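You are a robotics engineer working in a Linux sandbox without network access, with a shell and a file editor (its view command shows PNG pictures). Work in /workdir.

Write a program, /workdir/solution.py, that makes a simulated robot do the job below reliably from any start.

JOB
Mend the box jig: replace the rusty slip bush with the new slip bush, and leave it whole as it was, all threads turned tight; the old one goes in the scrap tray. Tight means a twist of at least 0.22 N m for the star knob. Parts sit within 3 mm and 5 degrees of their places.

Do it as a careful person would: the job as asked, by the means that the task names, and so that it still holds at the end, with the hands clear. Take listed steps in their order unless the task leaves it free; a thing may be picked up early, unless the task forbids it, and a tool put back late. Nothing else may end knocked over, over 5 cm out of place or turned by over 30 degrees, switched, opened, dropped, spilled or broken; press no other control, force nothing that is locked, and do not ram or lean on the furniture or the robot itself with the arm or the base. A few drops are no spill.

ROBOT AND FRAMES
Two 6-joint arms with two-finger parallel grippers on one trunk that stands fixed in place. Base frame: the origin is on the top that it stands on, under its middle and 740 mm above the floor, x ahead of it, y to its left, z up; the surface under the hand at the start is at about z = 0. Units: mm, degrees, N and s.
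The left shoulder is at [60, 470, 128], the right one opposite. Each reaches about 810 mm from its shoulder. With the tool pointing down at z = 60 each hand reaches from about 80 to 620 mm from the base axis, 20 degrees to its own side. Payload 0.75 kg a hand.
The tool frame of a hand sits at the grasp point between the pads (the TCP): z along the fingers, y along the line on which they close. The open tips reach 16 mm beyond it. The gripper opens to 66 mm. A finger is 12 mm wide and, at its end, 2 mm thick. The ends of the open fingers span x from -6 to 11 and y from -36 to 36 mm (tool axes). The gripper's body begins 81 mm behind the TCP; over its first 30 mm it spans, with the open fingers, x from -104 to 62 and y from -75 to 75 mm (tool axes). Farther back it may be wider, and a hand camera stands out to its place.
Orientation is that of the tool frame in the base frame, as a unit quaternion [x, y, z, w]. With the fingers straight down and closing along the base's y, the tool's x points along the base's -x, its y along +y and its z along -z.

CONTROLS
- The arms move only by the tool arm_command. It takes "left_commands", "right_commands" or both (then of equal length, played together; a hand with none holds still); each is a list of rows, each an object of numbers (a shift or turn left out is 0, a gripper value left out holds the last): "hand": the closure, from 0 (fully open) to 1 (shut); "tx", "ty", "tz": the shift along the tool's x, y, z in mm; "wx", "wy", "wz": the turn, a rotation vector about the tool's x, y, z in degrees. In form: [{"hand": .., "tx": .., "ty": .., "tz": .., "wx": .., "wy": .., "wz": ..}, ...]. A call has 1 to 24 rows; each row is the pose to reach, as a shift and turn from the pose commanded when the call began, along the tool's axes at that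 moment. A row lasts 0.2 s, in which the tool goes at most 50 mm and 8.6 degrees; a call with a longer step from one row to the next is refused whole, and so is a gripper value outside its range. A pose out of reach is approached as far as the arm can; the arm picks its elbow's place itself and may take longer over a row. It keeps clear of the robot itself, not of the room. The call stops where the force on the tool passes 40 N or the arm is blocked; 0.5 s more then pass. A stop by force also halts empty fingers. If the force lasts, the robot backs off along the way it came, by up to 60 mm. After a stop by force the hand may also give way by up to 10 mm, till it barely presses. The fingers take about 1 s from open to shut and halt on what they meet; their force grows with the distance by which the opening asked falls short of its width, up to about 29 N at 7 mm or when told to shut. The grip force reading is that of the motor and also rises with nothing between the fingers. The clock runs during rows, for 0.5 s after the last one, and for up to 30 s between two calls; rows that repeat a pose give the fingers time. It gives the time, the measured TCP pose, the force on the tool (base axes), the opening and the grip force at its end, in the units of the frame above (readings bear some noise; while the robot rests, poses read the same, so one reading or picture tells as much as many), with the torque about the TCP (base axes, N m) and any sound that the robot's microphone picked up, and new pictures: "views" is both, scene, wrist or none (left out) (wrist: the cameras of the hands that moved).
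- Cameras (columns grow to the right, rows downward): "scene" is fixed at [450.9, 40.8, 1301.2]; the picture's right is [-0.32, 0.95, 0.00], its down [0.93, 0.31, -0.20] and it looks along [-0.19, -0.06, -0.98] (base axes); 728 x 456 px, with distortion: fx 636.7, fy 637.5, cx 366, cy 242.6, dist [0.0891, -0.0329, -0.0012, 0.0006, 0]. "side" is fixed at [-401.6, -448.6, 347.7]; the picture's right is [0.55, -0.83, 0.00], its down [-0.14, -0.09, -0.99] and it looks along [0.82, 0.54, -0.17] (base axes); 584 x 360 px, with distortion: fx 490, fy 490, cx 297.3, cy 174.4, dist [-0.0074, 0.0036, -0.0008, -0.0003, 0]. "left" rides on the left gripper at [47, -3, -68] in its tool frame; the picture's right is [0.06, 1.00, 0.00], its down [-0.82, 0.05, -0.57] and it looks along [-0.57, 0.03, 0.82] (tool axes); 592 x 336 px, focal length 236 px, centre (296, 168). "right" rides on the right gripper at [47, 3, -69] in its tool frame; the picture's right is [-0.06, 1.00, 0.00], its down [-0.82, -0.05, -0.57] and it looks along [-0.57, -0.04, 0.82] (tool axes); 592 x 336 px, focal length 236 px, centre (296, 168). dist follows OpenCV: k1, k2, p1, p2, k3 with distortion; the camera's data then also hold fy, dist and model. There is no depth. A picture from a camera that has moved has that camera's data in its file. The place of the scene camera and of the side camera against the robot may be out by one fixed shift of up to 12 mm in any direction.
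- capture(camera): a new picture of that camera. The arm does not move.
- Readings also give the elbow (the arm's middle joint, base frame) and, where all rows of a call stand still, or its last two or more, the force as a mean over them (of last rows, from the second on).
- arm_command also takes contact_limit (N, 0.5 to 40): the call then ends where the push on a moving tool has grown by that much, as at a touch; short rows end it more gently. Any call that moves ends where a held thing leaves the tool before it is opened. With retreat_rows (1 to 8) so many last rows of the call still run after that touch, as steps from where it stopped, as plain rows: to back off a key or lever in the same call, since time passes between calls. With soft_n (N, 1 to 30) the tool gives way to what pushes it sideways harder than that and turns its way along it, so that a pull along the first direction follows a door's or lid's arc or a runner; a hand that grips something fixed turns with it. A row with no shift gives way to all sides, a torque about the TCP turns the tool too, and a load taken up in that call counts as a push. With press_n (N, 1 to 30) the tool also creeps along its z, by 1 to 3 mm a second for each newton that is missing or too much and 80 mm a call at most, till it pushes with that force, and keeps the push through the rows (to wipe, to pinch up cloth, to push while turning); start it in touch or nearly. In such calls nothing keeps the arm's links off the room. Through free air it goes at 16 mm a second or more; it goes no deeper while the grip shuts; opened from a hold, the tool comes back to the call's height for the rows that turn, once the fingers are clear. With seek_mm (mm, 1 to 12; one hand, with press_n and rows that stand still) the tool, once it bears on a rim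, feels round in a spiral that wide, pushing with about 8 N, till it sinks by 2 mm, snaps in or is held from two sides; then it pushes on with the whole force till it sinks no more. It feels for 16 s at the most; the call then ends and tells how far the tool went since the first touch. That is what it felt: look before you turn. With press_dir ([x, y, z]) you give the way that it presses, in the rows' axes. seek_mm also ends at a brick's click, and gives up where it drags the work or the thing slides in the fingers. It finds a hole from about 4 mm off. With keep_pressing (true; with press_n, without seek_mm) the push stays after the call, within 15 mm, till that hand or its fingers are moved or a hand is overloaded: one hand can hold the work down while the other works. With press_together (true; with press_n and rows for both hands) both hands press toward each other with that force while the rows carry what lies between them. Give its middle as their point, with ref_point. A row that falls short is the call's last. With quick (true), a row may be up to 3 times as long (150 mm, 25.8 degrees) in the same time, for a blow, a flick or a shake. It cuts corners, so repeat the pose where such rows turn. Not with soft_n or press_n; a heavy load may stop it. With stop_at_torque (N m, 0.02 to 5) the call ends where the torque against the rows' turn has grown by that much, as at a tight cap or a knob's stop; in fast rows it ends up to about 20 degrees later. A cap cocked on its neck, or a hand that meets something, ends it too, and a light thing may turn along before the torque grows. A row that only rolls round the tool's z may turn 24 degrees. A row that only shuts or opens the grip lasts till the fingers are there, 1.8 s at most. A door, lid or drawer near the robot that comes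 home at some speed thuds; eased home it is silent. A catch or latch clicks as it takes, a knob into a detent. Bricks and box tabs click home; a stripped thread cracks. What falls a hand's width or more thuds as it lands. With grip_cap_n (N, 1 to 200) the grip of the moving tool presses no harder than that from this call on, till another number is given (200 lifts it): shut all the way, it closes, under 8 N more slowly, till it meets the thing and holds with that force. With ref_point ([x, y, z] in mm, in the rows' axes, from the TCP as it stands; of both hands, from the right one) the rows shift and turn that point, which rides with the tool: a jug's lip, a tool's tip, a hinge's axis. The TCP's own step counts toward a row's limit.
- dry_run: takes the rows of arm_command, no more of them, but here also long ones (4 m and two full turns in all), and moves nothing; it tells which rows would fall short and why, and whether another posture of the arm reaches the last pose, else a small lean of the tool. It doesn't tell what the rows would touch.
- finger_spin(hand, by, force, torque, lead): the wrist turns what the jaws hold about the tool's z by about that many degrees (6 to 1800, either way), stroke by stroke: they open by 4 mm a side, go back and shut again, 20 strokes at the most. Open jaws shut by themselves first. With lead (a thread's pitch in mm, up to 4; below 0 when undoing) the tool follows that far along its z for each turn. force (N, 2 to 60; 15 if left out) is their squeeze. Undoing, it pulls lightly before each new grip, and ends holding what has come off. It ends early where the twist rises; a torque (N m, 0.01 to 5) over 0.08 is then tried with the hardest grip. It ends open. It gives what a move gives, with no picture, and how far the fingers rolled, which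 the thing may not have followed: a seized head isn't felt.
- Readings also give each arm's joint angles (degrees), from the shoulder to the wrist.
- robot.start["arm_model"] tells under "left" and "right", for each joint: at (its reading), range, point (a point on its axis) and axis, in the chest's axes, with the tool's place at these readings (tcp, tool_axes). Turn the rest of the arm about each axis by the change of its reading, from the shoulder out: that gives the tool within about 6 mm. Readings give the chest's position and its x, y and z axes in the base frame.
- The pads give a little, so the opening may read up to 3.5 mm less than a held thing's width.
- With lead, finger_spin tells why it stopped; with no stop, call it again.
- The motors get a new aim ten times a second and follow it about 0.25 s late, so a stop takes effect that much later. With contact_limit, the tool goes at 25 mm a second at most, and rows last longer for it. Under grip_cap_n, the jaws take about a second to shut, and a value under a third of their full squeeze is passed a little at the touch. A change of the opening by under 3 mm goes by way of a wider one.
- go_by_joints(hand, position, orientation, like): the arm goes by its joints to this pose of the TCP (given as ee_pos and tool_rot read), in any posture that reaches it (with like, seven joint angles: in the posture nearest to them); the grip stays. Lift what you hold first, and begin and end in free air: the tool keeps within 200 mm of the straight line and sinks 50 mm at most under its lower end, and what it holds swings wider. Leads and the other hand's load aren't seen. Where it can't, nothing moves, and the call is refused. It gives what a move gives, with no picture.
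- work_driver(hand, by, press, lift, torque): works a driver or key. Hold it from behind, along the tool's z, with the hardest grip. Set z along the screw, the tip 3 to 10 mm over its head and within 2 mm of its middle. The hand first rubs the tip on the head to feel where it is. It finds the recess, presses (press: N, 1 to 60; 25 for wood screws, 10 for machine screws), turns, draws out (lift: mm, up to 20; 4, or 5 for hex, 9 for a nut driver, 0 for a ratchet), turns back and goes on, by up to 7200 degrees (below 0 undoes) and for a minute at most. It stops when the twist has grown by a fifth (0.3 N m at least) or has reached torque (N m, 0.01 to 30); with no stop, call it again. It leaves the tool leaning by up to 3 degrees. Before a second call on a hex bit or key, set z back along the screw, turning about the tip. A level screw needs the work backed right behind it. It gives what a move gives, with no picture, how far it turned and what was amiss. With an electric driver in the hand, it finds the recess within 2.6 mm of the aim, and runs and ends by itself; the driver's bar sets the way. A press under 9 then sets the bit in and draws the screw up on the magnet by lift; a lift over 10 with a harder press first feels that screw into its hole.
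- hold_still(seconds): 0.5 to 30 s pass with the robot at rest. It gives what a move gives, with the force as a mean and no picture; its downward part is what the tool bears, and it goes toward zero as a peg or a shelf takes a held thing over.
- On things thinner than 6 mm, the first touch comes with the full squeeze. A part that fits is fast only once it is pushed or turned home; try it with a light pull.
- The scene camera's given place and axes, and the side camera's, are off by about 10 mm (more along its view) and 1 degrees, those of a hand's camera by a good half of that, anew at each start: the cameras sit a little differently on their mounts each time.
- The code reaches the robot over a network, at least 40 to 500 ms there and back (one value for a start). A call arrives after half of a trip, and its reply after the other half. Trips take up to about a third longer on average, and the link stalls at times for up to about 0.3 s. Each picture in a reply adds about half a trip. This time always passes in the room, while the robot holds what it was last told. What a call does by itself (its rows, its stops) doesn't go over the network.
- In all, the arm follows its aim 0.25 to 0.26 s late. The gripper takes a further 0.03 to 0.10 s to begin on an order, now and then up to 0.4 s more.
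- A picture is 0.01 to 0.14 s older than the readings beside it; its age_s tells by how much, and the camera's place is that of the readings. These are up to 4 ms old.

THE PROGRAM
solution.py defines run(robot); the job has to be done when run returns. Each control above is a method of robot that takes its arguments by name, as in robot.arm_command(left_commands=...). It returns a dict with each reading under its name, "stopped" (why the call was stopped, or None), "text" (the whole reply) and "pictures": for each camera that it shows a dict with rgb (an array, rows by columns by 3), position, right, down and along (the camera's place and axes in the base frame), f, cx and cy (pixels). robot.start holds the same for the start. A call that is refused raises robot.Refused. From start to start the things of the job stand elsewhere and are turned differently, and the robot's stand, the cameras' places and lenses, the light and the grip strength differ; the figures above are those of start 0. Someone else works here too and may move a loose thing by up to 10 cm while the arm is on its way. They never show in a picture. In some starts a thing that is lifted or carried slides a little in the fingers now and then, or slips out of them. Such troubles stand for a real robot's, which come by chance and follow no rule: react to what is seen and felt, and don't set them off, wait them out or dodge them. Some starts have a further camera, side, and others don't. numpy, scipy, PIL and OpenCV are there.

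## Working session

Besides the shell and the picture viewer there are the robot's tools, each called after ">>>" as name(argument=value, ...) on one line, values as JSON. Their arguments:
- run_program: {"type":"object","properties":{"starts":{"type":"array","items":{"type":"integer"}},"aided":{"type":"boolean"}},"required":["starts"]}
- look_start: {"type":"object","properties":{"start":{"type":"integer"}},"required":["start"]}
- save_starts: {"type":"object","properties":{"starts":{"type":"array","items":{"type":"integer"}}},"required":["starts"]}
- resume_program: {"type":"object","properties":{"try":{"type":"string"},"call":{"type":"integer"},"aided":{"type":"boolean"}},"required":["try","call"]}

Start 0 reads:
clock: 0.0
left_ee_pos: [281.9, 71.6, 302.0]
left_tool_rot: [0.0, 1.0, 0.006, -0.003]
left_wrist_force: [-0.5, 1.2, -0.4]
left_torque: [-0.05, -0.02, -0.01]
left_opening: 66.0
left_finger_force: 0.0
left_joint angles: [60.9, 27.4, 0.0, 35.9, 0.0, 117.5, 60.8]
left_elbow: [152.8, 303.0, 366.8]
right_ee_pos: [305.1, -180.0, 264.8]
right_tool_rot: [-0.001, 1.0, -0.003, -0.003]
right_wrist_force: [-0.7, 0.1, -0.1]
right_torque: [0.01, -0.01, 0.0]
right_opening: 66.0
right_finger_force: 0.1
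right_joint angles: [49.8, 4.9, 0.0, 76.9, 0.0, 98.8, 49.7]
right_elbow: [115.0, -405.1, 422.1]
chest position: [0.1, -0.1, 127.9]
chest axes: [[1.0, 0.0, 0.0], [0.0, 1.0, 0.0], [0.0, 0.0, 1.0]]
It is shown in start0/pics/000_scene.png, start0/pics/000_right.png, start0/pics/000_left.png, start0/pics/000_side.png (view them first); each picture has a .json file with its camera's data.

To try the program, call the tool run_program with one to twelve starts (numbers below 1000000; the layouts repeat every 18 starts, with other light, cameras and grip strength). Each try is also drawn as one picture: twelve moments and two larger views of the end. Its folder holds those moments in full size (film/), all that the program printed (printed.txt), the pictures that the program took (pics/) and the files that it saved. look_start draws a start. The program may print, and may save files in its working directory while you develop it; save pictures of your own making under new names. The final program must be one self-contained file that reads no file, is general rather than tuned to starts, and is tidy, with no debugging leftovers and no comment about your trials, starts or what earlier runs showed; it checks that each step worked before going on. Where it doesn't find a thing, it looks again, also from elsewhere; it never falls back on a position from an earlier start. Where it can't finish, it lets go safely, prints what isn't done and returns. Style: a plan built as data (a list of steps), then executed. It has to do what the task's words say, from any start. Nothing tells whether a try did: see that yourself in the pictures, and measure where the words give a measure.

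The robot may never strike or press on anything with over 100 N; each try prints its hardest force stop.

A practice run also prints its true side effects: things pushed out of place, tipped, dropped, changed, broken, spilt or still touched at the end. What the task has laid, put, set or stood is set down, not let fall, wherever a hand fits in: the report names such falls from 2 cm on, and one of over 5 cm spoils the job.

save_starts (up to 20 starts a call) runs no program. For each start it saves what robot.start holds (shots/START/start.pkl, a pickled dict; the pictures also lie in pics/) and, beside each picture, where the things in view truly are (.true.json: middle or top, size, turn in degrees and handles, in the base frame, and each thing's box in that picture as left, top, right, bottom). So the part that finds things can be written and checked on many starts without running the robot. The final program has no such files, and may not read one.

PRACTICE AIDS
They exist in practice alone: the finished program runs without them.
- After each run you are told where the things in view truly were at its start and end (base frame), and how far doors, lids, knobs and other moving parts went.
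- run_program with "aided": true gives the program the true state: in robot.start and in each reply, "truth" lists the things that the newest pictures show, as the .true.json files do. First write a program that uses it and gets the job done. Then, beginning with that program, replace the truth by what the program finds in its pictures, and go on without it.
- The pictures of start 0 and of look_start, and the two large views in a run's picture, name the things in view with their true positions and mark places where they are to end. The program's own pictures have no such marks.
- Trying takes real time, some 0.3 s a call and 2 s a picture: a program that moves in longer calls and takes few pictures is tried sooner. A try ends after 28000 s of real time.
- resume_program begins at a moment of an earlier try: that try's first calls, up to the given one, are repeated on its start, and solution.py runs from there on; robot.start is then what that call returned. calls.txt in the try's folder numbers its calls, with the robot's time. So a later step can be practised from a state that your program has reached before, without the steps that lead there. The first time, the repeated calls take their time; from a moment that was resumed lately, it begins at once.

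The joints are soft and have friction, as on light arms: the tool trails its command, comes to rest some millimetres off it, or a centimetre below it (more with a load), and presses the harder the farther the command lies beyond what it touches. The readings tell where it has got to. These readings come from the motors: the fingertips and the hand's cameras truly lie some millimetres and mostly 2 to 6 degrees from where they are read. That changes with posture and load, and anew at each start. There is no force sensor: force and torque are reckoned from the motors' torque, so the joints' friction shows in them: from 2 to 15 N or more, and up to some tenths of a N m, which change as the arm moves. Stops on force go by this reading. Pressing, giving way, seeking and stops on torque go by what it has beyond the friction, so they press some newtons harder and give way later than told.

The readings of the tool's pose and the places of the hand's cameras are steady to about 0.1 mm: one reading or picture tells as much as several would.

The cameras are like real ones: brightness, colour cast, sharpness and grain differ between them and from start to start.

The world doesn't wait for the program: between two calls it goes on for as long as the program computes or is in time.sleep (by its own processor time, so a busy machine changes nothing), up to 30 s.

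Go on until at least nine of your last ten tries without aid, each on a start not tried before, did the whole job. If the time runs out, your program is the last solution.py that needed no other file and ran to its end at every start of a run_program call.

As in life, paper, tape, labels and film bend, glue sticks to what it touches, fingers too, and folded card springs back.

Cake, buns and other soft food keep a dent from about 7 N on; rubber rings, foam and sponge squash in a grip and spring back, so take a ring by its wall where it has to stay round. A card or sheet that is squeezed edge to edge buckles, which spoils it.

```bash
cd /workdir; ls -laR . | head -60; for f in start0/pics/*.json; do echo $f; cat $f; echo; done; nproc; free -g; python3 -c "import cv2, numpy, scipy; print(cv2.__version__, numpy.__version__, scipy.__version__)"; pip list 2>/dev/null
```

```text
.:
total 16
drwxr-xr-x  4 agent agent 4096 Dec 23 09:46 .
drwxr-xr-x 22 root  root  4096 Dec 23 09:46 ..
drwxr-xr-x  2 agent agent 4096 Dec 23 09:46 pics
drwxr-xr-x  3 agent agent 4096 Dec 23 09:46 start0

./pics:
total 8
drwxr-xr-x 2 agent agent 4096 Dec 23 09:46 .
drwxr-xr-x 4 agent agent 4096 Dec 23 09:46 ..

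./start0:
total 12
drwxr-xr-x 3 agent agent 4096 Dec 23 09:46 .
drwxr-xr-x 4 agent agent 4096 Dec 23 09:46 ..
drwxr-xr-x 2 agent agent 4096 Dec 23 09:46 pics

./start0/pics:
total 1304
drwxr-xr-x 2 agent agent   4096 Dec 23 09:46 .
drwxr-xr-x 3 agent agent   4096 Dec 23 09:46 ..
-rw-r--r-- 1 agent agent    193 Jan  1  1970 000_left.json
-rw-r--r-- 1 agent agent 276302 Jan  1  1970 000_left.png
-rw-r--r-- 1 agent agent    194 Jan  1  1970 000_right.json
-rw-r--r-- 1 agent agent 280288 Jan  1  1970 000_right.png
-rw-r--r-- 1 agent agent    273 Jan  1  1970 000_scene.json
-rw-r--r-- 1 agent agent 430782 Jan  1  1970 000_scene.png
-rw-r--r-- 1 agent agent    276 Jan  1  1970 000_side.json
-rw-r--r-- 1 agent agent 315385 Jan  1  1970 000_side.png
start0/pics/000_left.json
{"position": [234.4, 67.9, 369.9], "right": [-0.0598, 0.9982, 0.0118], "down": [0.8206, 0.0425, 0.5699], "along": [0.5683, 0.0438, -0.8217], "f": 236.5, "cx": 296.0, "cy": 168.0, "age_s": 0.05}
start0/pics/000_right.json
{"position": [258.6, -176.5, 333.9], "right": [0.0573, 0.9984, -0.009], "down": [0.8205, -0.0419, 0.5701], "along": [0.5688, -0.04, -0.8215], "f": 236.5, "cx": 296.0, "cy": 168.0, "age_s": 0.02}
start0/pics/000_scene.json
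{"position": [450.9, 40.8, 1301.2], "right": [-0.316, 0.9488, 0.0], "down": [0.9292, 0.3095, -0.2022], "along": [-0.1918, -0.0639, -0.9794], "f": 636.7, "cx": 366.0, "cy": 242.6, "fy": 637.5, "dist": [0.0891, -0.0329, -0.0012, 0.0006, 0], "model": "radial", "age_s": 0.093}
start0/pics/000_side.json
{"position": [-401.6, -448.6, 347.7], "right": [0.553, -0.8331, 0.0], "down": [-0.1429, -0.0949, -0.9852], "along": [0.8208, 0.5448, -0.1716], "f": 490.0, "cx": 297.3, "cy": 174.4, "fy": 490.0, "dist": [-0.0074, 0.0036, -0.0008, -0.0003, 0], "model": "radial", "age_s": 0.126}
2
               total        used        free      shared  buff/cache   available
Mem:               3           0           3           0           0           3
Swap:              0           0           0
4.12.0 2.3.5 1.16.1
```

View /workdir/start0/pics/000_scene.png

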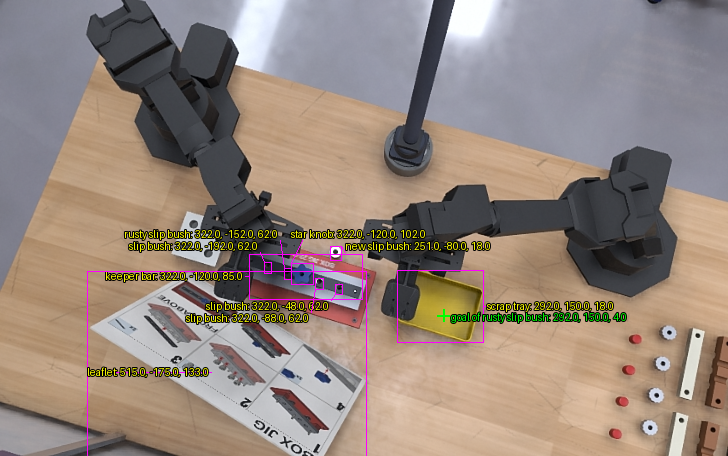

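View /workdir/start0/pics/000_right.png

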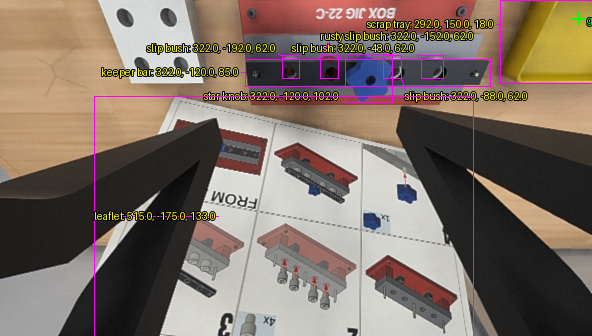

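View /workdir/start0/pics/000_left.png

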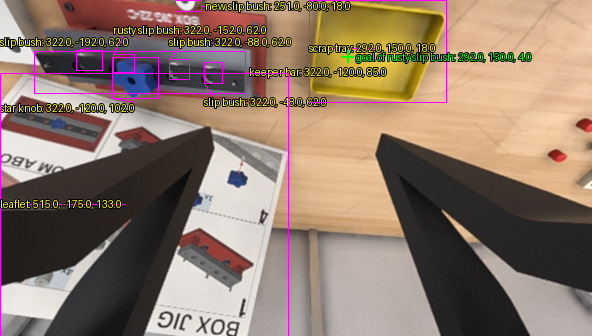

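View /workdir/start0/pics/000_side.png

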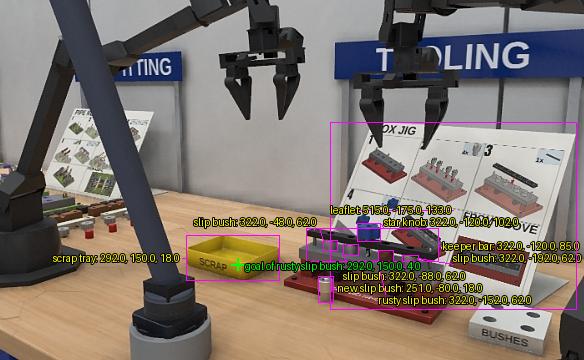

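>>> save_starts(starts=[0,1,2,3,4,5,6,7,8,9,10,11,12,13,14,15,16,17])

```text
shots/0: start.pkl, pics/000_scene.true.json, pics/000_right.true.json, pics/000_left.true.json, pics/000_side.true.json
shots/1: start.pkl, pics/000_scene.true.json, pics/000_right.true.json, pics/000_left.true.json, pics/000_side.true.json
shots/2: start.pkl, pics/000_scene.true.json, pics/000_right.true.json, pics/000_left.true.json, pics/000_side.true.json
shots/3: start.pkl, pics/000_scene.true.json, pics/000_right.true.json, pics/000_left.true.json, pics/000_side.true.json
shots/4: start.pkl, pics/000_scene.true.json, pics/000_right.true.json, pics/000_left.true.json, pics/000_side.true.json
shots/5: start.pkl, pics/000_scene.true.json, pics/000_right.true.json, pics/000_left.true.json, pics/000_side.true.json
shots/6: start.pkl, pics/000_scene.true.json, pics/000_right.true.json, pics/000_left.true.json, pics/000_side.true.json
shots/7: start.pkl, pics/000_scene.true.json, pics/000_right.true.json, pics/000_left.true.json, pics/000_side.true.json
shots/8: start.pkl, pics/000_scene.true.json, pics/000_right.true.json, pics/000_left.true.json, pics/000_side.true.json
shots/9: start.pkl, pics/000_scene.true.json, pics/000_right.true.json, pics/000_left.true.json, pics/000_side.true.json
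shots/10: start.pkl, pics/000_scene.true.json, pics/000_right.true.json, pics/000_left.true.json, pics/000_side.true.json
shots/11: start.pkl, pics/000_scene.true.json, pics/000_right.true.json, pics/000_left.true.json, pics/000_side.true.json
shots/12: start.pkl, pics/000_scene.true.json, pics/000_right.true.json, pics/000_left.true.json, pics/000_side.true.json
shots/13: start.pkl, pics/000_scene.true.json, pics/000_right.true.json, pics/000_left.true.json, pics/000_side.true.json
shots/14: start.pkl, pics/000_scene.true.json, pics/000_right.true.json, pics/000_left.true.json, pics/000_side.true.json
shots/15: start.pkl, pics/000_scene.true.json, pics/000_right.true.json, pics/000_left.true.json, pics/000_side.true.json
shots/16: start.pkl, pics/000_scene.true.json, pics/000_right.true.json, pics/000_left.true.json, pics/000_side.true.json
shots/17: start.pkl, pics/000_scene.true.json, pics/000_right.true.json, pics/000_left.true.json, pics/000_side.true.json
```

```bash
cd /workdir; ls shots/0 shots/0/pics; cat shots/0/pics/000_scene.true.json; echo; python3 -c "
import pickle
s=pickle.load(open('shots/0/start.pkl','rb'))
for k,v in s.items():
    if k=='pictures':
        for c,p in v.items():
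            print(c,{a:(b if a!='rgb' else b.shape) for a,b in p.items()})
    else: print(k,':',v)
"
```

```text
shots/0:
pics
start.pkl

shots/0/pics:
000_left.json
000_left.png
000_left.true.json
000_right.json
000_right.png
000_right.true.json
000_scene.json
000_scene.png
000_scene.true.json
000_side.json
000_side.png
000_side.true.json
{"time_s": 0.0, "things": [{"name": "slip bush", "centre": [322.0, -48.0, 62.0], "size": [24.0, 24.0, 36.0], "yaw": -90.0, "tilt": 0, "foot_top_z": [44.0, 80.0], "box": [335, 284, 342, 294]}, {"name": "slip bush", "centre": [322.0, -88.0, 62.0], "size": [24.0, 24.0, 36.0], "yaw": -90.0, "tilt": 0, "foot_top_z": [44.0, 80.0], "box": [315, 278, 323, 289]}, {"name": "new slip bush", "centre": [251.0, -80.0, 18.0], "size": [24.0, 24.0, 36.0], "yaw": -9.0, "tilt": 0, "foot_top_z": [0.0, 36.0], "box": [330, 246, 341, 260]}, {"name": "slip bush", "centre": [322.0, -192.0, 62.0], "size": [24.0, 24.0, 36.0], "yaw": -90.0, "tilt": 0, "foot_top_z": [44.0, 80.0], "box": [264, 262, 271, 273]}, {"name": "keeper bar", "centre": [322.0, -120.0, 85.0], "size": [228.0, 22.0, 10.0], "yaw": -90.0, "tilt": 0, "foot_top_z": [80.0, 90.0], "box": [249, 254, 362, 299]}, {"name": "star knob", "centre": [322.0, -120.0, 102.0], "size": [36.0, 34.0, 24.0], "yaw": -90.0, "tilt": 0, "foot_top_z": [90.0, 114.0], "box": [291, 263, 313, 284]}, {"name": "rusty slip bush", "centre": [322.0, -152.0, 62.0], "size": [24.0, 24.0, 36.0], "yaw": -90.0, "tilt": 0, "foot_top_z": [44.0, 80.0], "box": [284, 268, 291, 279]}, {"name": "scrap tray", "top": [292.0, 150.0, 4.0], "size": [144.0, 104.0], "yaw": -90.0}, {"name": "leaflet", "centre": [515.0, -175.0, 133.0], "size": [420.0, 193.0, 265.0], "yaw": -104.0, "tilt": 0, "foot_top_z": [0.0, 265.0], "box": [87, 271, 366, 474]}, {"name":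 "scrap tray", "centre": [292.0, 150.0, 18.0], "size": [150.0, 110.0, 35.0], "yaw": -90.0, "tilt": 0, "foot_top_z": [0.0, 35.0], "box": [397, 270, 483, 342]}]}
stopped : None
text : clock: 0.0
left_ee_pos: [281.9, 71.6, 302.0]
left_tool_rot: [0.0, 1.0, 0.006, -0.003]
left_wrist_force: [-0.5, 1.2, -0.4]
left_torque: [-0.05, -0.02, -0.01]
left_opening: 66.0
left_finger_force: 0.0
left_joint angles: [60.9, 27.4, 0.0, 35.9, 0.0, 117.5, 60.8]
left_elbow: [152.8, 303.0, 366.8]
right_ee_pos: [305.1, -180.0, 264.8]
right_tool_rot: [-0.001, 1.0, -0.003, -0.003]
right_wrist_force: [-0.7, 0.1, -0.1]
right_torque: [0.01, -0.01, 0.0]
right_opening: 66.0
right_finger_force: 0.1
right_joint angles: [49.8, 4.9, 0.0, 76.9, 0.0, 98.8, 49.7]
right_elbow: [115.0, -405.1, 422.1]
chest position: [0.1, -0.1, 127.9]
chest axes: [[1.0, 0.0, 0.0], [0.0, 1.0, 0.0], [0.0, 0.0, 1.0]]
clock : 0.0
left_ee_pos : [281.9, 71.6, 302.0]
left_tool_rot : [0.0, 1.0, 0.006, -0.003]
left_wrist_force : [-0.5, 1.2, -0.4]
left_torque : [-0.05, -0.02, -0.01]
left_opening : 66.0
left_finger_force : 0.0
left_joint angles : [60.9, 27.4, 0.0, 35.9, 0.0, 117.5, 60.8]
left_elbow : [152.8, 303.0, 366.8]
right_ee_pos : [305.1, -180.0, 264.8]
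right_tool_rot : [-0.001, 1.0, -0.003, -0.003]
right_wrist_force : [-0.7, 0.1, -0.1]
right_torque : [0.01, -0.01, 0.0]
right_opening : 66.0
right_finger_force : 0.1
right_joint angles : [49.8, 4.9, 0.0, 76.9, 0.0, 98.8, 49.7]
right_elbow : [115.0, -405.1, 422.1]
chest position : [0.1, -0.1, 127.9]
chest axes : [[1.0, 0.0, 0.0], [0.0, 1.0, 0.0], [0.0, 0.0, 1.0]]
scene {'position': array([ 450.9,   40.8, 1301.2]), 'right': array([-0.316 ,  0.9488,  0.    ]), 'down': array([ 0.9292,  0.3095, -0.2022]), 'along': array([-0.1918, -0.0639, -0.9794]), 'f': 636.7, 'cx': 366.0, 'cy': 242.6, 'fy': 637.5, 'dist': array([ 0.0891, -0.0329, -0.0012,  0.0006,  0.    ]), 'model': 'radial', 'age_s': 0.093, 'rgb': (456, 728, 3)}
right {'position': array([ 258.6, -176.5,  333.9]), 'right': array([ 0.0573,  0.9984, -0.009 ]), 'down': array([ 0.8205, -0.0419,  0.5701]), 'along': array([ 0.5688, -0.04  , -0.8215]), 'f': 236.5, 'cx': 296.0, 'cy': 168.0, 'age_s': 0.02, 'rgb': (336, 592, 3)}
left {'position': array([234.4,  67.9, 369.9]), 'right': array([-0.0598,  0.9982,  0.0118]), 'down': array([0.8206, 0.0425, 0.5699]), 'along': array([ 0.5683,  0.0438, -0.8217]), 'f': 236.5, 'cx': 296.0, 'cy': 168.0, 'age_s': 0.05, 'rgb': (336, 592, 3)}
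side {'position': array([-401.6, -448.6,  347.7]), 'right': array([ 0.553 , -0.8331,  0.    ]), 'down': array([-0.1429, -0.0949, -0.9852]), 'along': array([ 0.8208,  0.5448, -0.1716]), 'f': 490.0, 'cx': 297.3, 'cy': 174.4, 'fy': 490.0, 'dist': array([-0.0074,  0.0036, -0.0008, -0.0003,  0.    ]), 'model': 'radial', 'age_s': 0.126, 'rgb': (360, 584, 3)}
arm_model : {'left': {'at': [60.9, 27.39, 0.0, 35.93, 0.0, 117.49, 60.81], 'range': [[-175.0, 175.0], [-104.0, 70.0], [0.0, 0.0], [2.0, 178.0], [-175.0, 175.0], [-105.0, 126.0], [-175.0, 175.0]], 'point': [[60.0, 470.0, -48.0], [60.0, 470.0, 0.0], [60.0, 470.0, 0.0], [152.8, 303.2, 239.0], [239.7, 147.1, 328.8], [283.2, 69.0, 373.7], [282.5, 70.3, 269.0]], 'axis': [[0.0, 0.0, -1.0], [0.8738, 0.4863, 0.0], [0.0, 0.0, 0.0], [0.8738, 0.4863, 0.0], [-0.4345, 0.7807, -0.449], [0.8738, 0.4863, 0.0], [0.0069, -0.0124, 0.9999]], 'slides': [False, False, False, False, False, False, False], 'tcp': [281.9, 71.5, 174.0], 'tool_axes': [[-1.0, 0.0008, 0.0061], [0.0009, 0.9999, 0.0124], [-0.0061, 0.0124, -0.9999]]}, 'right': {'at': [49.81, 4.89, 0.0, 76.91, 0.01, 98.79, 49.68], 'range': [[-175.0, 175.0], [-104.0, 70.0], [0.0, 0.0], [2.0, 178.0], [-175.0, 175.0], [-105.0, 126.0], [-175.0, 175.0]], 'point': [[60.0, -470.0, -48.0], [60.0, -470.0, 0.0], [60.0, -470.0, 0.0], [114.8, -405.1, 293.9], [242.5, -253.9, 322.4], [306.4, -178.3, 336.7], [305.7, -179.1, 231.9]], 'axis': [[0.0, 0.0, 1.0], [-0.7639, 0.6454, 0.0], [0.0, 0.0, 0.0], [-0.7639, 0.6454, 0.0], [0.6388, 0.7561, 0.1426], [-0.7639, 0.6453, 0.0002], [-0.0068, -0.0078, -0.9999]], 'slides': [False, False, False, False, False, False, False], 'tcp': [305.1, -179.9, 136.9], 'tool_axes': [[-1.0, -0.0015, 0.006], [-0.0015, 1.0, -0.0078], [-0.006, -0.0078, -1.0]]}}
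```

```bash
cd /workdir; python3 -c "
import json,pickle,os
for s in range(18):
    t=json.load(open(f'shots/{s}/pics/000_scene.true.json'))['things']
    st=pickle.load(open(f'shots/{s}/start.pkl','rb'))
    print(s, list(st['pictures']), st['left_ee_pos'], st['right_ee_pos'], st['pictures']['scene']['position'], st['pictures']['scene']['rgb'].shape,st['pictures']['right']['rgb'].shape, st['pictures']['right']['f'])
    for x in t:
        if 'centre' in x: print('    ',x['name'],x['centre'],x['size'],x['yaw'])
"
python3 -c "
from PIL import Image
for k in range(2):
    W=Image.new('RGB',(728*3,456*3))
    for i in range(9):
        s=k*9+i
        im=Image.open(f'/workdir/shots/{s}/pics/000_scene.png')
        W.paste(im,((i%3)*728,(i//3)*456))
    W.save(f'/tmp/m{k}.png')
"
```

```text
0 ['scene', 'right', 'left', 'side'] [281.9, 71.6, 302.0] [305.1, -180.0, 264.8] [ 450.9   40.8 1301.2] (456, 728, 3) (336, 592, 3) 236.5
     slip bush [322.0, -48.0, 62.0] [24.0, 24.0, 36.0] -90.0
     slip bush [322.0, -88.0, 62.0] [24.0, 24.0, 36.0] -90.0
     new slip bush [251.0, -80.0, 18.0] [24.0, 24.0, 36.0] -9.0
     slip bush [322.0, -192.0, 62.0] [24.0, 24.0, 36.0] -90.0
     keeper bar [322.0, -120.0, 85.0] [228.0, 22.0, 10.0] -90.0
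     star knob [322.0, -120.0, 102.0] [36.0, 34.0, 24.0] -90.0
     rusty slip bush [322.0, -152.0, 62.0] [24.0, 24.0, 36.0] -90.0
     leaflet [515.0, -175.0, 133.0] [420.0, 193.0, 265.0] -104.0
     scrap tray [292.0, 150.0, 18.0] [150.0, 110.0, 35.0] -90.0
1 ['scene', 'right', 'left', 'side'] [287.3, 208.2, 294.2] [335.2, -114.1, 263.7] [ -38.9   60.  1007.2] (456, 728, 3) (336, 592, 3) 236.5
     slip bush [222.0, 102.0, 62.0] [24.0, 24.0, 36.0] -90.0
     slip bush [222.0, 62.0, 62.0] [24.0, 24.0, 36.0] -90.0
     new slip bush [148.0, -261.0, 18.0] [24.0, 24.0, 36.0] 105.0
     slip bush [222.0, -42.0, 62.0] [24.0, 24.0, 36.0] -90.0
     keeper bar [222.0, 30.0, 85.0] [228.0, 22.0, 10.0] -90.0
     star knob [222.0, 30.0, 102.0] [36.0, 34.0, 24.0] -90.0
     rusty slip bush [222.0, -2.0, 62.0] [24.0, 24.0, 36.0] -90.0
     leaflet [450.0, -80.0, 133.0] [420.0, 193.0, 265.0] -98.0
     scrap tray [192.0, 300.0, 18.0] [150.0, 110.0, 35.0] -90.0
2 ['scene', 'right', 'left', 'side'] [289.0, 30.0, 262.3] [355.8, -283.1, 264.5] [-199.7 -304.6 1310.7] (456, 728, 3) (336, 592, 3) 236.5
     slip bush [222.0, 2.0, 62.0] [24.0, 24.0, 36.0] -90.0
     slip bush [222.0, -38.0, 62.0] [24.0, 24.0, 36.0] -90.0
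     new slip bush [215.0, -360.0, 18.0] [24.0, 24.0, 36.0] 78.0
     slip bush [222.0, -142.0, 62.0] [24.0, 24.0, 36.0] -90.0
     keeper bar [222.0, -70.0, 85.0] [228.0, 22.0, 10.0] -90.0
     star knob [222.0, -70.0, 102.0] [36.0, 34.0, 24.0] -90.0
     rusty slip bush [222.0, -102.0, 62.0] [24.0, 24.0, 36.0] -90.0
     leaflet [433.0, -165.0, 133.0] [420.0, 193.0, 265.0] -75.0
     scrap tray [192.0, 200.0, 18.0] [150.0, 110.0, 35.0] -90.0
3 ['scene', 'right', 'left', 'side'] [300.6, 469.9, 325.4] [283.1, -308.5, 327.8] [ -78.5  -91.  1069. ] (456, 728, 3) (336, 592, 3) 236.5
     slip bush [322.0, -48.0, 62.0] [24.0, 24.0, 36.0] -90.0
     slip bush [322.0, -88.0, 62.0] [24.0, 24.0, 36.0] -90.0
     new slip bush [303.0, -440.0, 12.0] [24.0, 24.0, 36.0] 1.0
     slip bush [322.0, -192.0, 62.0] [24.0, 24.0, 36.0] -90.0
     keeper bar [322.0, -120.0, 85.0] [228.0, 22.0, 10.0] -90.0
     star knob [322.0, -120.0, 102.0] [36.0, 34.0, 24.0] -90.0
     rusty slip bush [322.0, -152.0, 62.0] [24.0, 24.0, 36.0] -90.0
     dust cap [304.0, 535.0, 9.0] [18.0, 18.0, 18.0] 0.0
     dust cap [242.0, 535.0, 9.0] [18.0, 18.0, 18.0] 0.0
     dust cap [366.0, 535.0, 9.0] [18.0, 18.0, 18.0] 0.0
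     dust cap [428.0, 535.0, 9.0] [18.0, 18.0, 18.0] 0.0
     cream clamp block [257.0, 644.0, 8.0] [22.0, 136.0, 16.0] -90.0
     cream clamp block [423.0, 644.0, 8.0] [22.0, 136.0, 16.0] -90.0
     brown clamp block [257.0, 698.0, 12.0] [22.0, 136.0, 24.0] -90.0
     brown clamp block [423.0, 698.0, 12.0] [22.0, 136.0, 24.0] -90.0
4 ['scene', 'right', 'left', 'side'] [314.4, 163.7, 264.8] [329.7, -129.5, 264.2] [  70.6 -199.6  988.6] (456, 728, 3) (336, 592, 3) 236.5
     slip bush [322.0, 52.0, 62.0] [24.0, 24.0, 36.0] -90.0
     slip bush [322.0, 12.0, 62.0] [24.0, 24.0, 36.0] -90.0
     new slip bush [212.0, -228.0, 18.0] [24.0, 24.0, 36.0] 19.0
     slip bush [322.0, -92.0, 62.0] [24.0, 24.0, 36.0] -90.0
     keeper bar [322.0, -20.0, 85.0] [228.0, 22.0, 10.0] -90.0
     star knob [322.0, -20.0, 102.0] [36.0, 34.0, 24.0] -90.0
     rusty slip bush [322.0, -52.0, 62.0] [24.0, 24.0, 36.0] -90.0
     scrap tray [292.0, 250.0, 18.0] [150.0, 110.0, 35.0] -90.0
     leaflet [535.0, 26.0, 133.0] [420.0, 193.0, 265.0] -75.0
5 ['scene', 'right', 'left', 'side'] [346.2, 77.0, 263.9] [306.2, -178.3, 264.9] [ 130.7 -210.6  958. ] (456, 728, 3) (336, 592, 3) 236.5
     slip bush [272.0, 2.0, 62.0] [24.0, 24.0, 36.0] -90.0
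     slip bush [272.0, -38.0, 62.0] [24.0, 24.0, 36.0] -90.0
     new slip bush [285.0, -215.0, 18.0] [24.0, 24.0, 36.0] 98.0
     slip bush [272.0, -142.0, 62.0] [24.0, 24.0, 36.0] -90.0
     keeper bar [272.0, -70.0, 85.0] [228.0, 22.0, 10.0] -90.0
     star knob [272.0, -70.0, 102.0] [36.0, 34.0, 24.0] -90.0
     rusty slip bush [272.0, -102.0, 62.0] [24.0, 24.0, 36.0] -90.0
     leaflet [526.0, -80.0, 133.0] [420.0, 193.0, 265.0] -91.0
     scrap tray [242.0, 200.0, 18.0] [150.0, 110.0, 35.0] -90.0
6 ['scene', 'right', 'left', 'side'] [287.3, 207.6, 304.5] [281.7, -70.2, 291.7] [ -54.1  -77.5 1282.6] (456, 728, 3) (336, 592, 3) 236.5
     slip bush [322.0, 102.0, 62.0] [24.0, 24.0, 36.0] -90.0
     slip bush [322.0, 62.0, 62.0] [24.0, 24.0, 36.0] -90.0
     new slip bush [278.0, -141.0, 18.0] [24.0, 24.0, 36.0] -56.0
     slip bush [322.0, -42.0, 62.0] [24.0, 24.0, 36.0] -90.0
     keeper bar [322.0, 30.0, 85.0] [228.0, 22.0, 10.0] -90.0
     star knob [322.0, 30.0, 102.0] [36.0, 34.0, 24.0] -90.0
     rusty slip bush [322.0, -2.0, 62.0] [24.0, 24.0, 36.0] -90.0
     scrap tray [292.0, 300.0, 18.0] [150.0, 110.0, 35.0] -90.0
     leaflet [569.0, 12.0, 133.0] [420.0, 193.0, 265.0] -92.0
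7 ['scene', 'right', 'left', 'side'] [279.9, 78.9, 286.6] [283.2, -213.4, 307.0] [ 13.8 -46.3 945.2] (456, 728, 3) (336, 592, 3) 236.5
     slip bush [222.0, 2.0, 62.0] [24.0, 24.0, 36.0] -90.0
     slip bush [222.0, -38.0, 62.0] [24.0, 24.0, 36.0] -90.0
     new slip bush [153.0, -177.0, 18.0] [24.0, 24.0, 36.0] -126.0
     slip bush [222.0, -142.0, 62.0] [24.0, 24.0, 36.0] -90.0
     keeper bar [222.0, -70.0, 85.0] [228.0, 22.0, 10.0] -90.0
     star knob [222.0, -70.0, 102.0] [36.0, 34.0, 24.0] -90.0
     rusty slip bush [222.0, -102.0, 62.0] [24.0, 24.0, 36.0] -90.0
     leaflet [440.0, -29.0, 133.0] [420.0, 193.0, 265.0] -106.0
     scrap tray [192.0, 200.0, 18.0] [150.0, 110.0, 35.0] -90.0
8 ['scene', 'right', 'left', 'side'] [319.1, 154.4, 264.5] [323.3, -145.0, 263.5] [119.7 -12.8 961.1] (456, 728, 3) (336, 592, 3) 236.5
     slip bush [222.0, 52.0, 62.0] [24.0, 24.0, 36.0] -90.0
     slip bush [222.0, 12.0, 62.0] [24.0, 24.0, 36.0] -90.0
     new slip bush [151.0, -139.0, 18.0] [24.0, 24.0, 36.0] -33.0
     slip bush [222.0, -92.0, 62.0] [24.0, 24.0, 36.0] -90.0
     keeper bar [222.0, -20.0, 85.0] [228.0, 22.0, 10.0] -90.0
     star knob [222.0, -20.0, 102.0] [36.0, 34.0, 24.0] -90.0
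     rusty slip bush [222.0, -52.0, 62.0] [24.0, 24.0, 36.0] -90.0
     leaflet [424.0, 15.0, 133.0] [420.0, 193.0, 265.0] -92.0
     scrap tray [192.0, 250.0, 18.0] [150.0, 110.0, 35.0] -90.0
9 ['scene', 'right', 'left', 'side'] [306.6, 177.4, 264.8] [332.7, -121.0, 264.3] [-142.5 -140.8  998.1] (456, 728, 3) (336, 592, 3) 236.5
     slip bush [172.0, 52.0, 62.0] [24.0, 24.0, 36.0] -90.0
     slip bush [172.0, 12.0, 62.0] [24.0, 24.0, 36.0] -90.0
     new slip bush [123.0, -164.0, 18.0] [24.0, 24.0, 36.0] -71.0
     slip bush [172.0, -92.0, 62.0] [24.0, 24.0, 36.0] -90.0
     keeper bar [172.0, -20.0, 85.0] [228.0, 22.0, 10.0] -90.0
     star knob [172.0, -20.0, 102.0] [36.0, 34.0, 24.0] -90.0
     rusty slip bush [172.0, -52.0, 62.0] [24.0, 24.0, 36.0] -90.0
     leaflet [388.0, -158.0, 133.0] [420.0, 193.0, 265.0] -79.0
     scrap tray [142.0, 250.0, 18.0] [150.0, 110.0, 35.0] -90.0
10 ['scene', 'right', 'left', 'side'] [316.4, 159.6, 264.4] [334.9, -115.1, 263.4] [ -76.7 -153.2 1343.5] (456, 728, 3) (336, 592, 3) 236.5
     slip bush [322.0, 52.0, 62.0] [24.0, 24.0, 36.0] -90.0
     slip bush [322.0, 12.0, 62.0] [24.0, 24.0, 36.0] -90.0
     new slip bush [156.0, -207.0, 18.0] [24.0, 24.0, 36.0] 101.0
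     slip bush [322.0, -92.0, 62.0] [24.0, 24.0, 36.0] -90.0
     keeper bar [322.0, -20.0, 85.0] [228.0, 22.0, 10.0] -90.0
     star knob [322.0, -20.0, 102.0] [36.0, 34.0, 24.0] -90.0
     rusty slip bush [322.0, -52.0, 62.0] [24.0, 24.0, 36.0] -90.0
     scrap tray [292.0, 250.0, 18.0] [150.0, 110.0, 35.0] -90.0
     leaflet [570.0, -104.0, 133.0] [420.0, 193.0, 265.0] -97.0
11 ['scene', 'right', 'left', 'side'] [277.6, 85.7, 295.1] [304.5, -180.3, 265.2] [-113.7 -214.1 1322.8] (456, 728, 3) (336, 592, 3) 236.5
     slip bush [322.0, 2.0, 62.0] [24.0, 24.0, 36.0] -90.0
     slip bush [322.0, -38.0, 62.0] [24.0, 24.0, 36.0] -90.0
     new slip bush [169.0, -103.0, 18.0] [24.0, 24.0, 36.0] -125.0
     slip bush [322.0, -142.0, 62.0] [24.0, 24.0, 36.0] -90.0
     keeper bar [322.0, -70.0, 85.0] [228.0, 22.0, 10.0] -90.0
     star knob [322.0, -70.0, 102.0] [36.0, 34.0, 24.0] -90.0
     rusty slip bush [322.0, -102.0, 62.0] [24.0, 24.0, 36.0] -90.0
     leaflet [533.0, -85.0, 133.0] [420.0, 193.0, 265.0] -83.0
     scrap tray [292.0, 200.0, 18.0] [150.0, 110.0, 35.0] -90.0
12 ['scene', 'right', 'left', 'side'] [341.5, 96.4, 263.5] [383.9, -293.6, 264.7] [ 48.2 -38.6 963.5] (456, 728, 3) (336, 592, 3) 236.5
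     slip bush [322.0, -48.0, 62.0] [24.0, 24.0, 36.0] -90.0
     slip bush [322.0, -88.0, 62.0] [24.0, 24.0, 36.0] -90.0
     new slip bush [411.0, -108.0, 18.0] [24.0, 24.0, 36.0] 159.0
     slip bush [322.0, -192.0, 62.0] [24.0, 24.0, 36.0] -90.0
     keeper bar [322.0, -120.0, 85.0] [228.0, 22.0, 10.0] -90.0
     star knob [322.0, -120.0, 102.0] [36.0, 34.0, 24.0] -90.0
     rusty slip bush [322.0, -152.0, 62.0] [24.0, 24.0, 36.0] -90.0
     scrap tray [292.0, 150.0, 18.0] [150.0, 110.0, 35.0] -90.0
     leaflet [566.0, -139.0, 133.0] [420.0, 193.0, 265.0] -92.0
13 ['scene', 'right', 'left', 'side'] [310.7, 170.2, 291.9] [340.7, -98.0, 262.9] [-86.1 -63.9 950. ] (456, 728, 3) (336, 592, 3) 236.5
     slip bush [222.0, 52.0, 62.0] [24.0, 24.0, 36.0] -90.0
     slip bush [222.0, 12.0, 62.0] [24.0, 24.0, 36.0] -90.0
     new slip bush [315.0, -90.0, 18.0] [24.0, 24.0, 36.0] 22.0
     slip bush [222.0, -92.0, 62.0] [24.0, 24.0, 36.0] -90.0
     keeper bar [222.0, -20.0, 85.0] [228.0, 22.0, 10.0] -90.0
     star knob [222.0, -20.0, 102.0] [36.0, 34.0, 24.0] -90.0
     rusty slip bush [222.0, -52.0, 62.0] [24.0, 24.0, 36.0] -90.0
     leaflet [471.0, -26.0, 133.0] [420.0, 193.0, 265.0] -86.0
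     scrap tray [192.0, 250.0, 18.0] [150.0, 110.0, 35.0] -90.0
14 ['scene', 'right', 'left', 'side'] [355.5, 291.6, 264.4] [341.8, -94.2, 263.1] [-18.3  38.7 906.7] (456, 728, 3) (336, 592, 3) 236.5
     slip bush [322.0, 102.0, 62.0] [24.0, 24.0, 36.0] -90.0
     slip bush [322.0, 62.0, 62.0] [24.0, 24.0, 36.0] -90.0
     new slip bush [405.0, -54.0, 18.0] [24.0, 24.0, 36.0] -126.0
     slip bush [322.0, -42.0, 62.0] [24.0, 24.0, 36.0] -90.0
     keeper bar [322.0, 30.0, 85.0] [228.0, 22.0, 10.0] -90.0
     star knob [322.0, 30.0, 102.0] [36.0, 34.0, 24.0] -90.0
     rusty slip bush [322.0, -2.0, 62.0] [24.0, 24.0, 36.0] -90.0
     scrap tray [292.0, 300.0, 18.0] [150.0, 110.0, 35.0] -90.0
     leaflet [583.0, 90.0, 133.0] [420.0, 193.0, 265.0] -89.0
15 ['scene', 'right', 'left', 'side'] [331.5, 126.2, 263.7] [334.7, -116.2, 263.8] [ -89.9 -152.6  907. ] (456, 728, 3) (336, 592, 3) 236.5
     slip bush [172.0, 52.0, 62.0] [24.0, 24.0, 36.0] -90.0
     slip bush [172.0, 12.0, 62.0] [24.0, 24.0, 36.0] -90.0
     new slip bush [244.0, -161.0, 18.0] [24.0, 24.0, 36.0] 90.0
     slip bush [172.0, -92.0, 62.0] [24.0, 24.0, 36.0] -90.0
     keeper bar [172.0, -20.0, 85.0] [228.0, 22.0, 10.0] -90.0
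     star knob [172.0, -20.0, 102.0] [36.0, 34.0, 24.0] -90.0
     rusty slip bush [172.0, -52.0, 62.0] [24.0, 24.0, 36.0] -90.0
     leaflet [388.0, -35.0, 133.0] [420.0, 193.0, 265.0] -94.0
     scrap tray [142.0, 250.0, 18.0] [150.0, 110.0, 35.0] -90.0
16 ['scene', 'right', 'left', 'side'] [269.6, 107.4, 297.2] [315.2, -161.1, 264.4] [ 10.4  68.1 965.5] (456, 728, 3) (336, 592, 3) 236.5
     slip bush [172.0, 52.0, 62.0] [24.0, 24.0, 36.0] -90.0
     slip bush [172.0, 12.0, 62.0] [24.0, 24.0, 36.0] -90.0
     new slip bush [213.0, -180.0, 18.0] [24.0, 24.0, 36.0] -112.0
     slip bush [172.0, -92.0, 62.0] [24.0, 24.0, 36.0] -90.0
     keeper bar [172.0, -20.0, 85.0] [228.0, 22.0, 10.0] -90.0
     star knob [172.0, -20.0, 102.0] [36.0, 34.0, 24.0] -90.0
     rusty slip bush [172.0, -52.0, 62.0] [24.0, 24.0, 36.0] -90.0
     leaflet [386.0, 13.0, 133.0] [420.0, 193.0, 265.0] -86.0
     scrap tray [142.0, 250.0, 18.0] [150.0, 110.0, 35.0] -90.0
17 ['scene', 'right', 'left', 'side'] [280.8, 74.5, 291.2] [310.1, -171.1, 264.8] [  50.1 -110.3  999.8] (456, 728, 3) (336, 592, 3) 236.5
     slip bush [322.0, -48.0, 62.0] [24.0, 24.0, 36.0] -90.0
     slip bush [322.0, -88.0, 62.0] [24.0, 24.0, 36.0] -90.0
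     new slip bush [399.0, -104.0, 18.0] [24.0, 24.0, 36.0] -27.0
     slip bush [322.0, -192.0, 62.0] [24.0, 24.0, 36.0] -90.0
     keeper bar [322.0, -120.0, 85.0] [228.0, 22.0, 10.0] -90.0
     star knob [322.0, -120.0, 102.0] [36.0, 34.0, 24.0] -90.0
     rusty slip bush [322.0, -152.0, 62.0] [24.0, 24.0, 36.0] -90.0
     scrap tray [292.0, 150.0, 18.0] [150.0, 110.0, 35.0] -90.0
     leaflet [561.0, -231.0, 133.0] [420.0, 193.0, 265.0] -92.0
```

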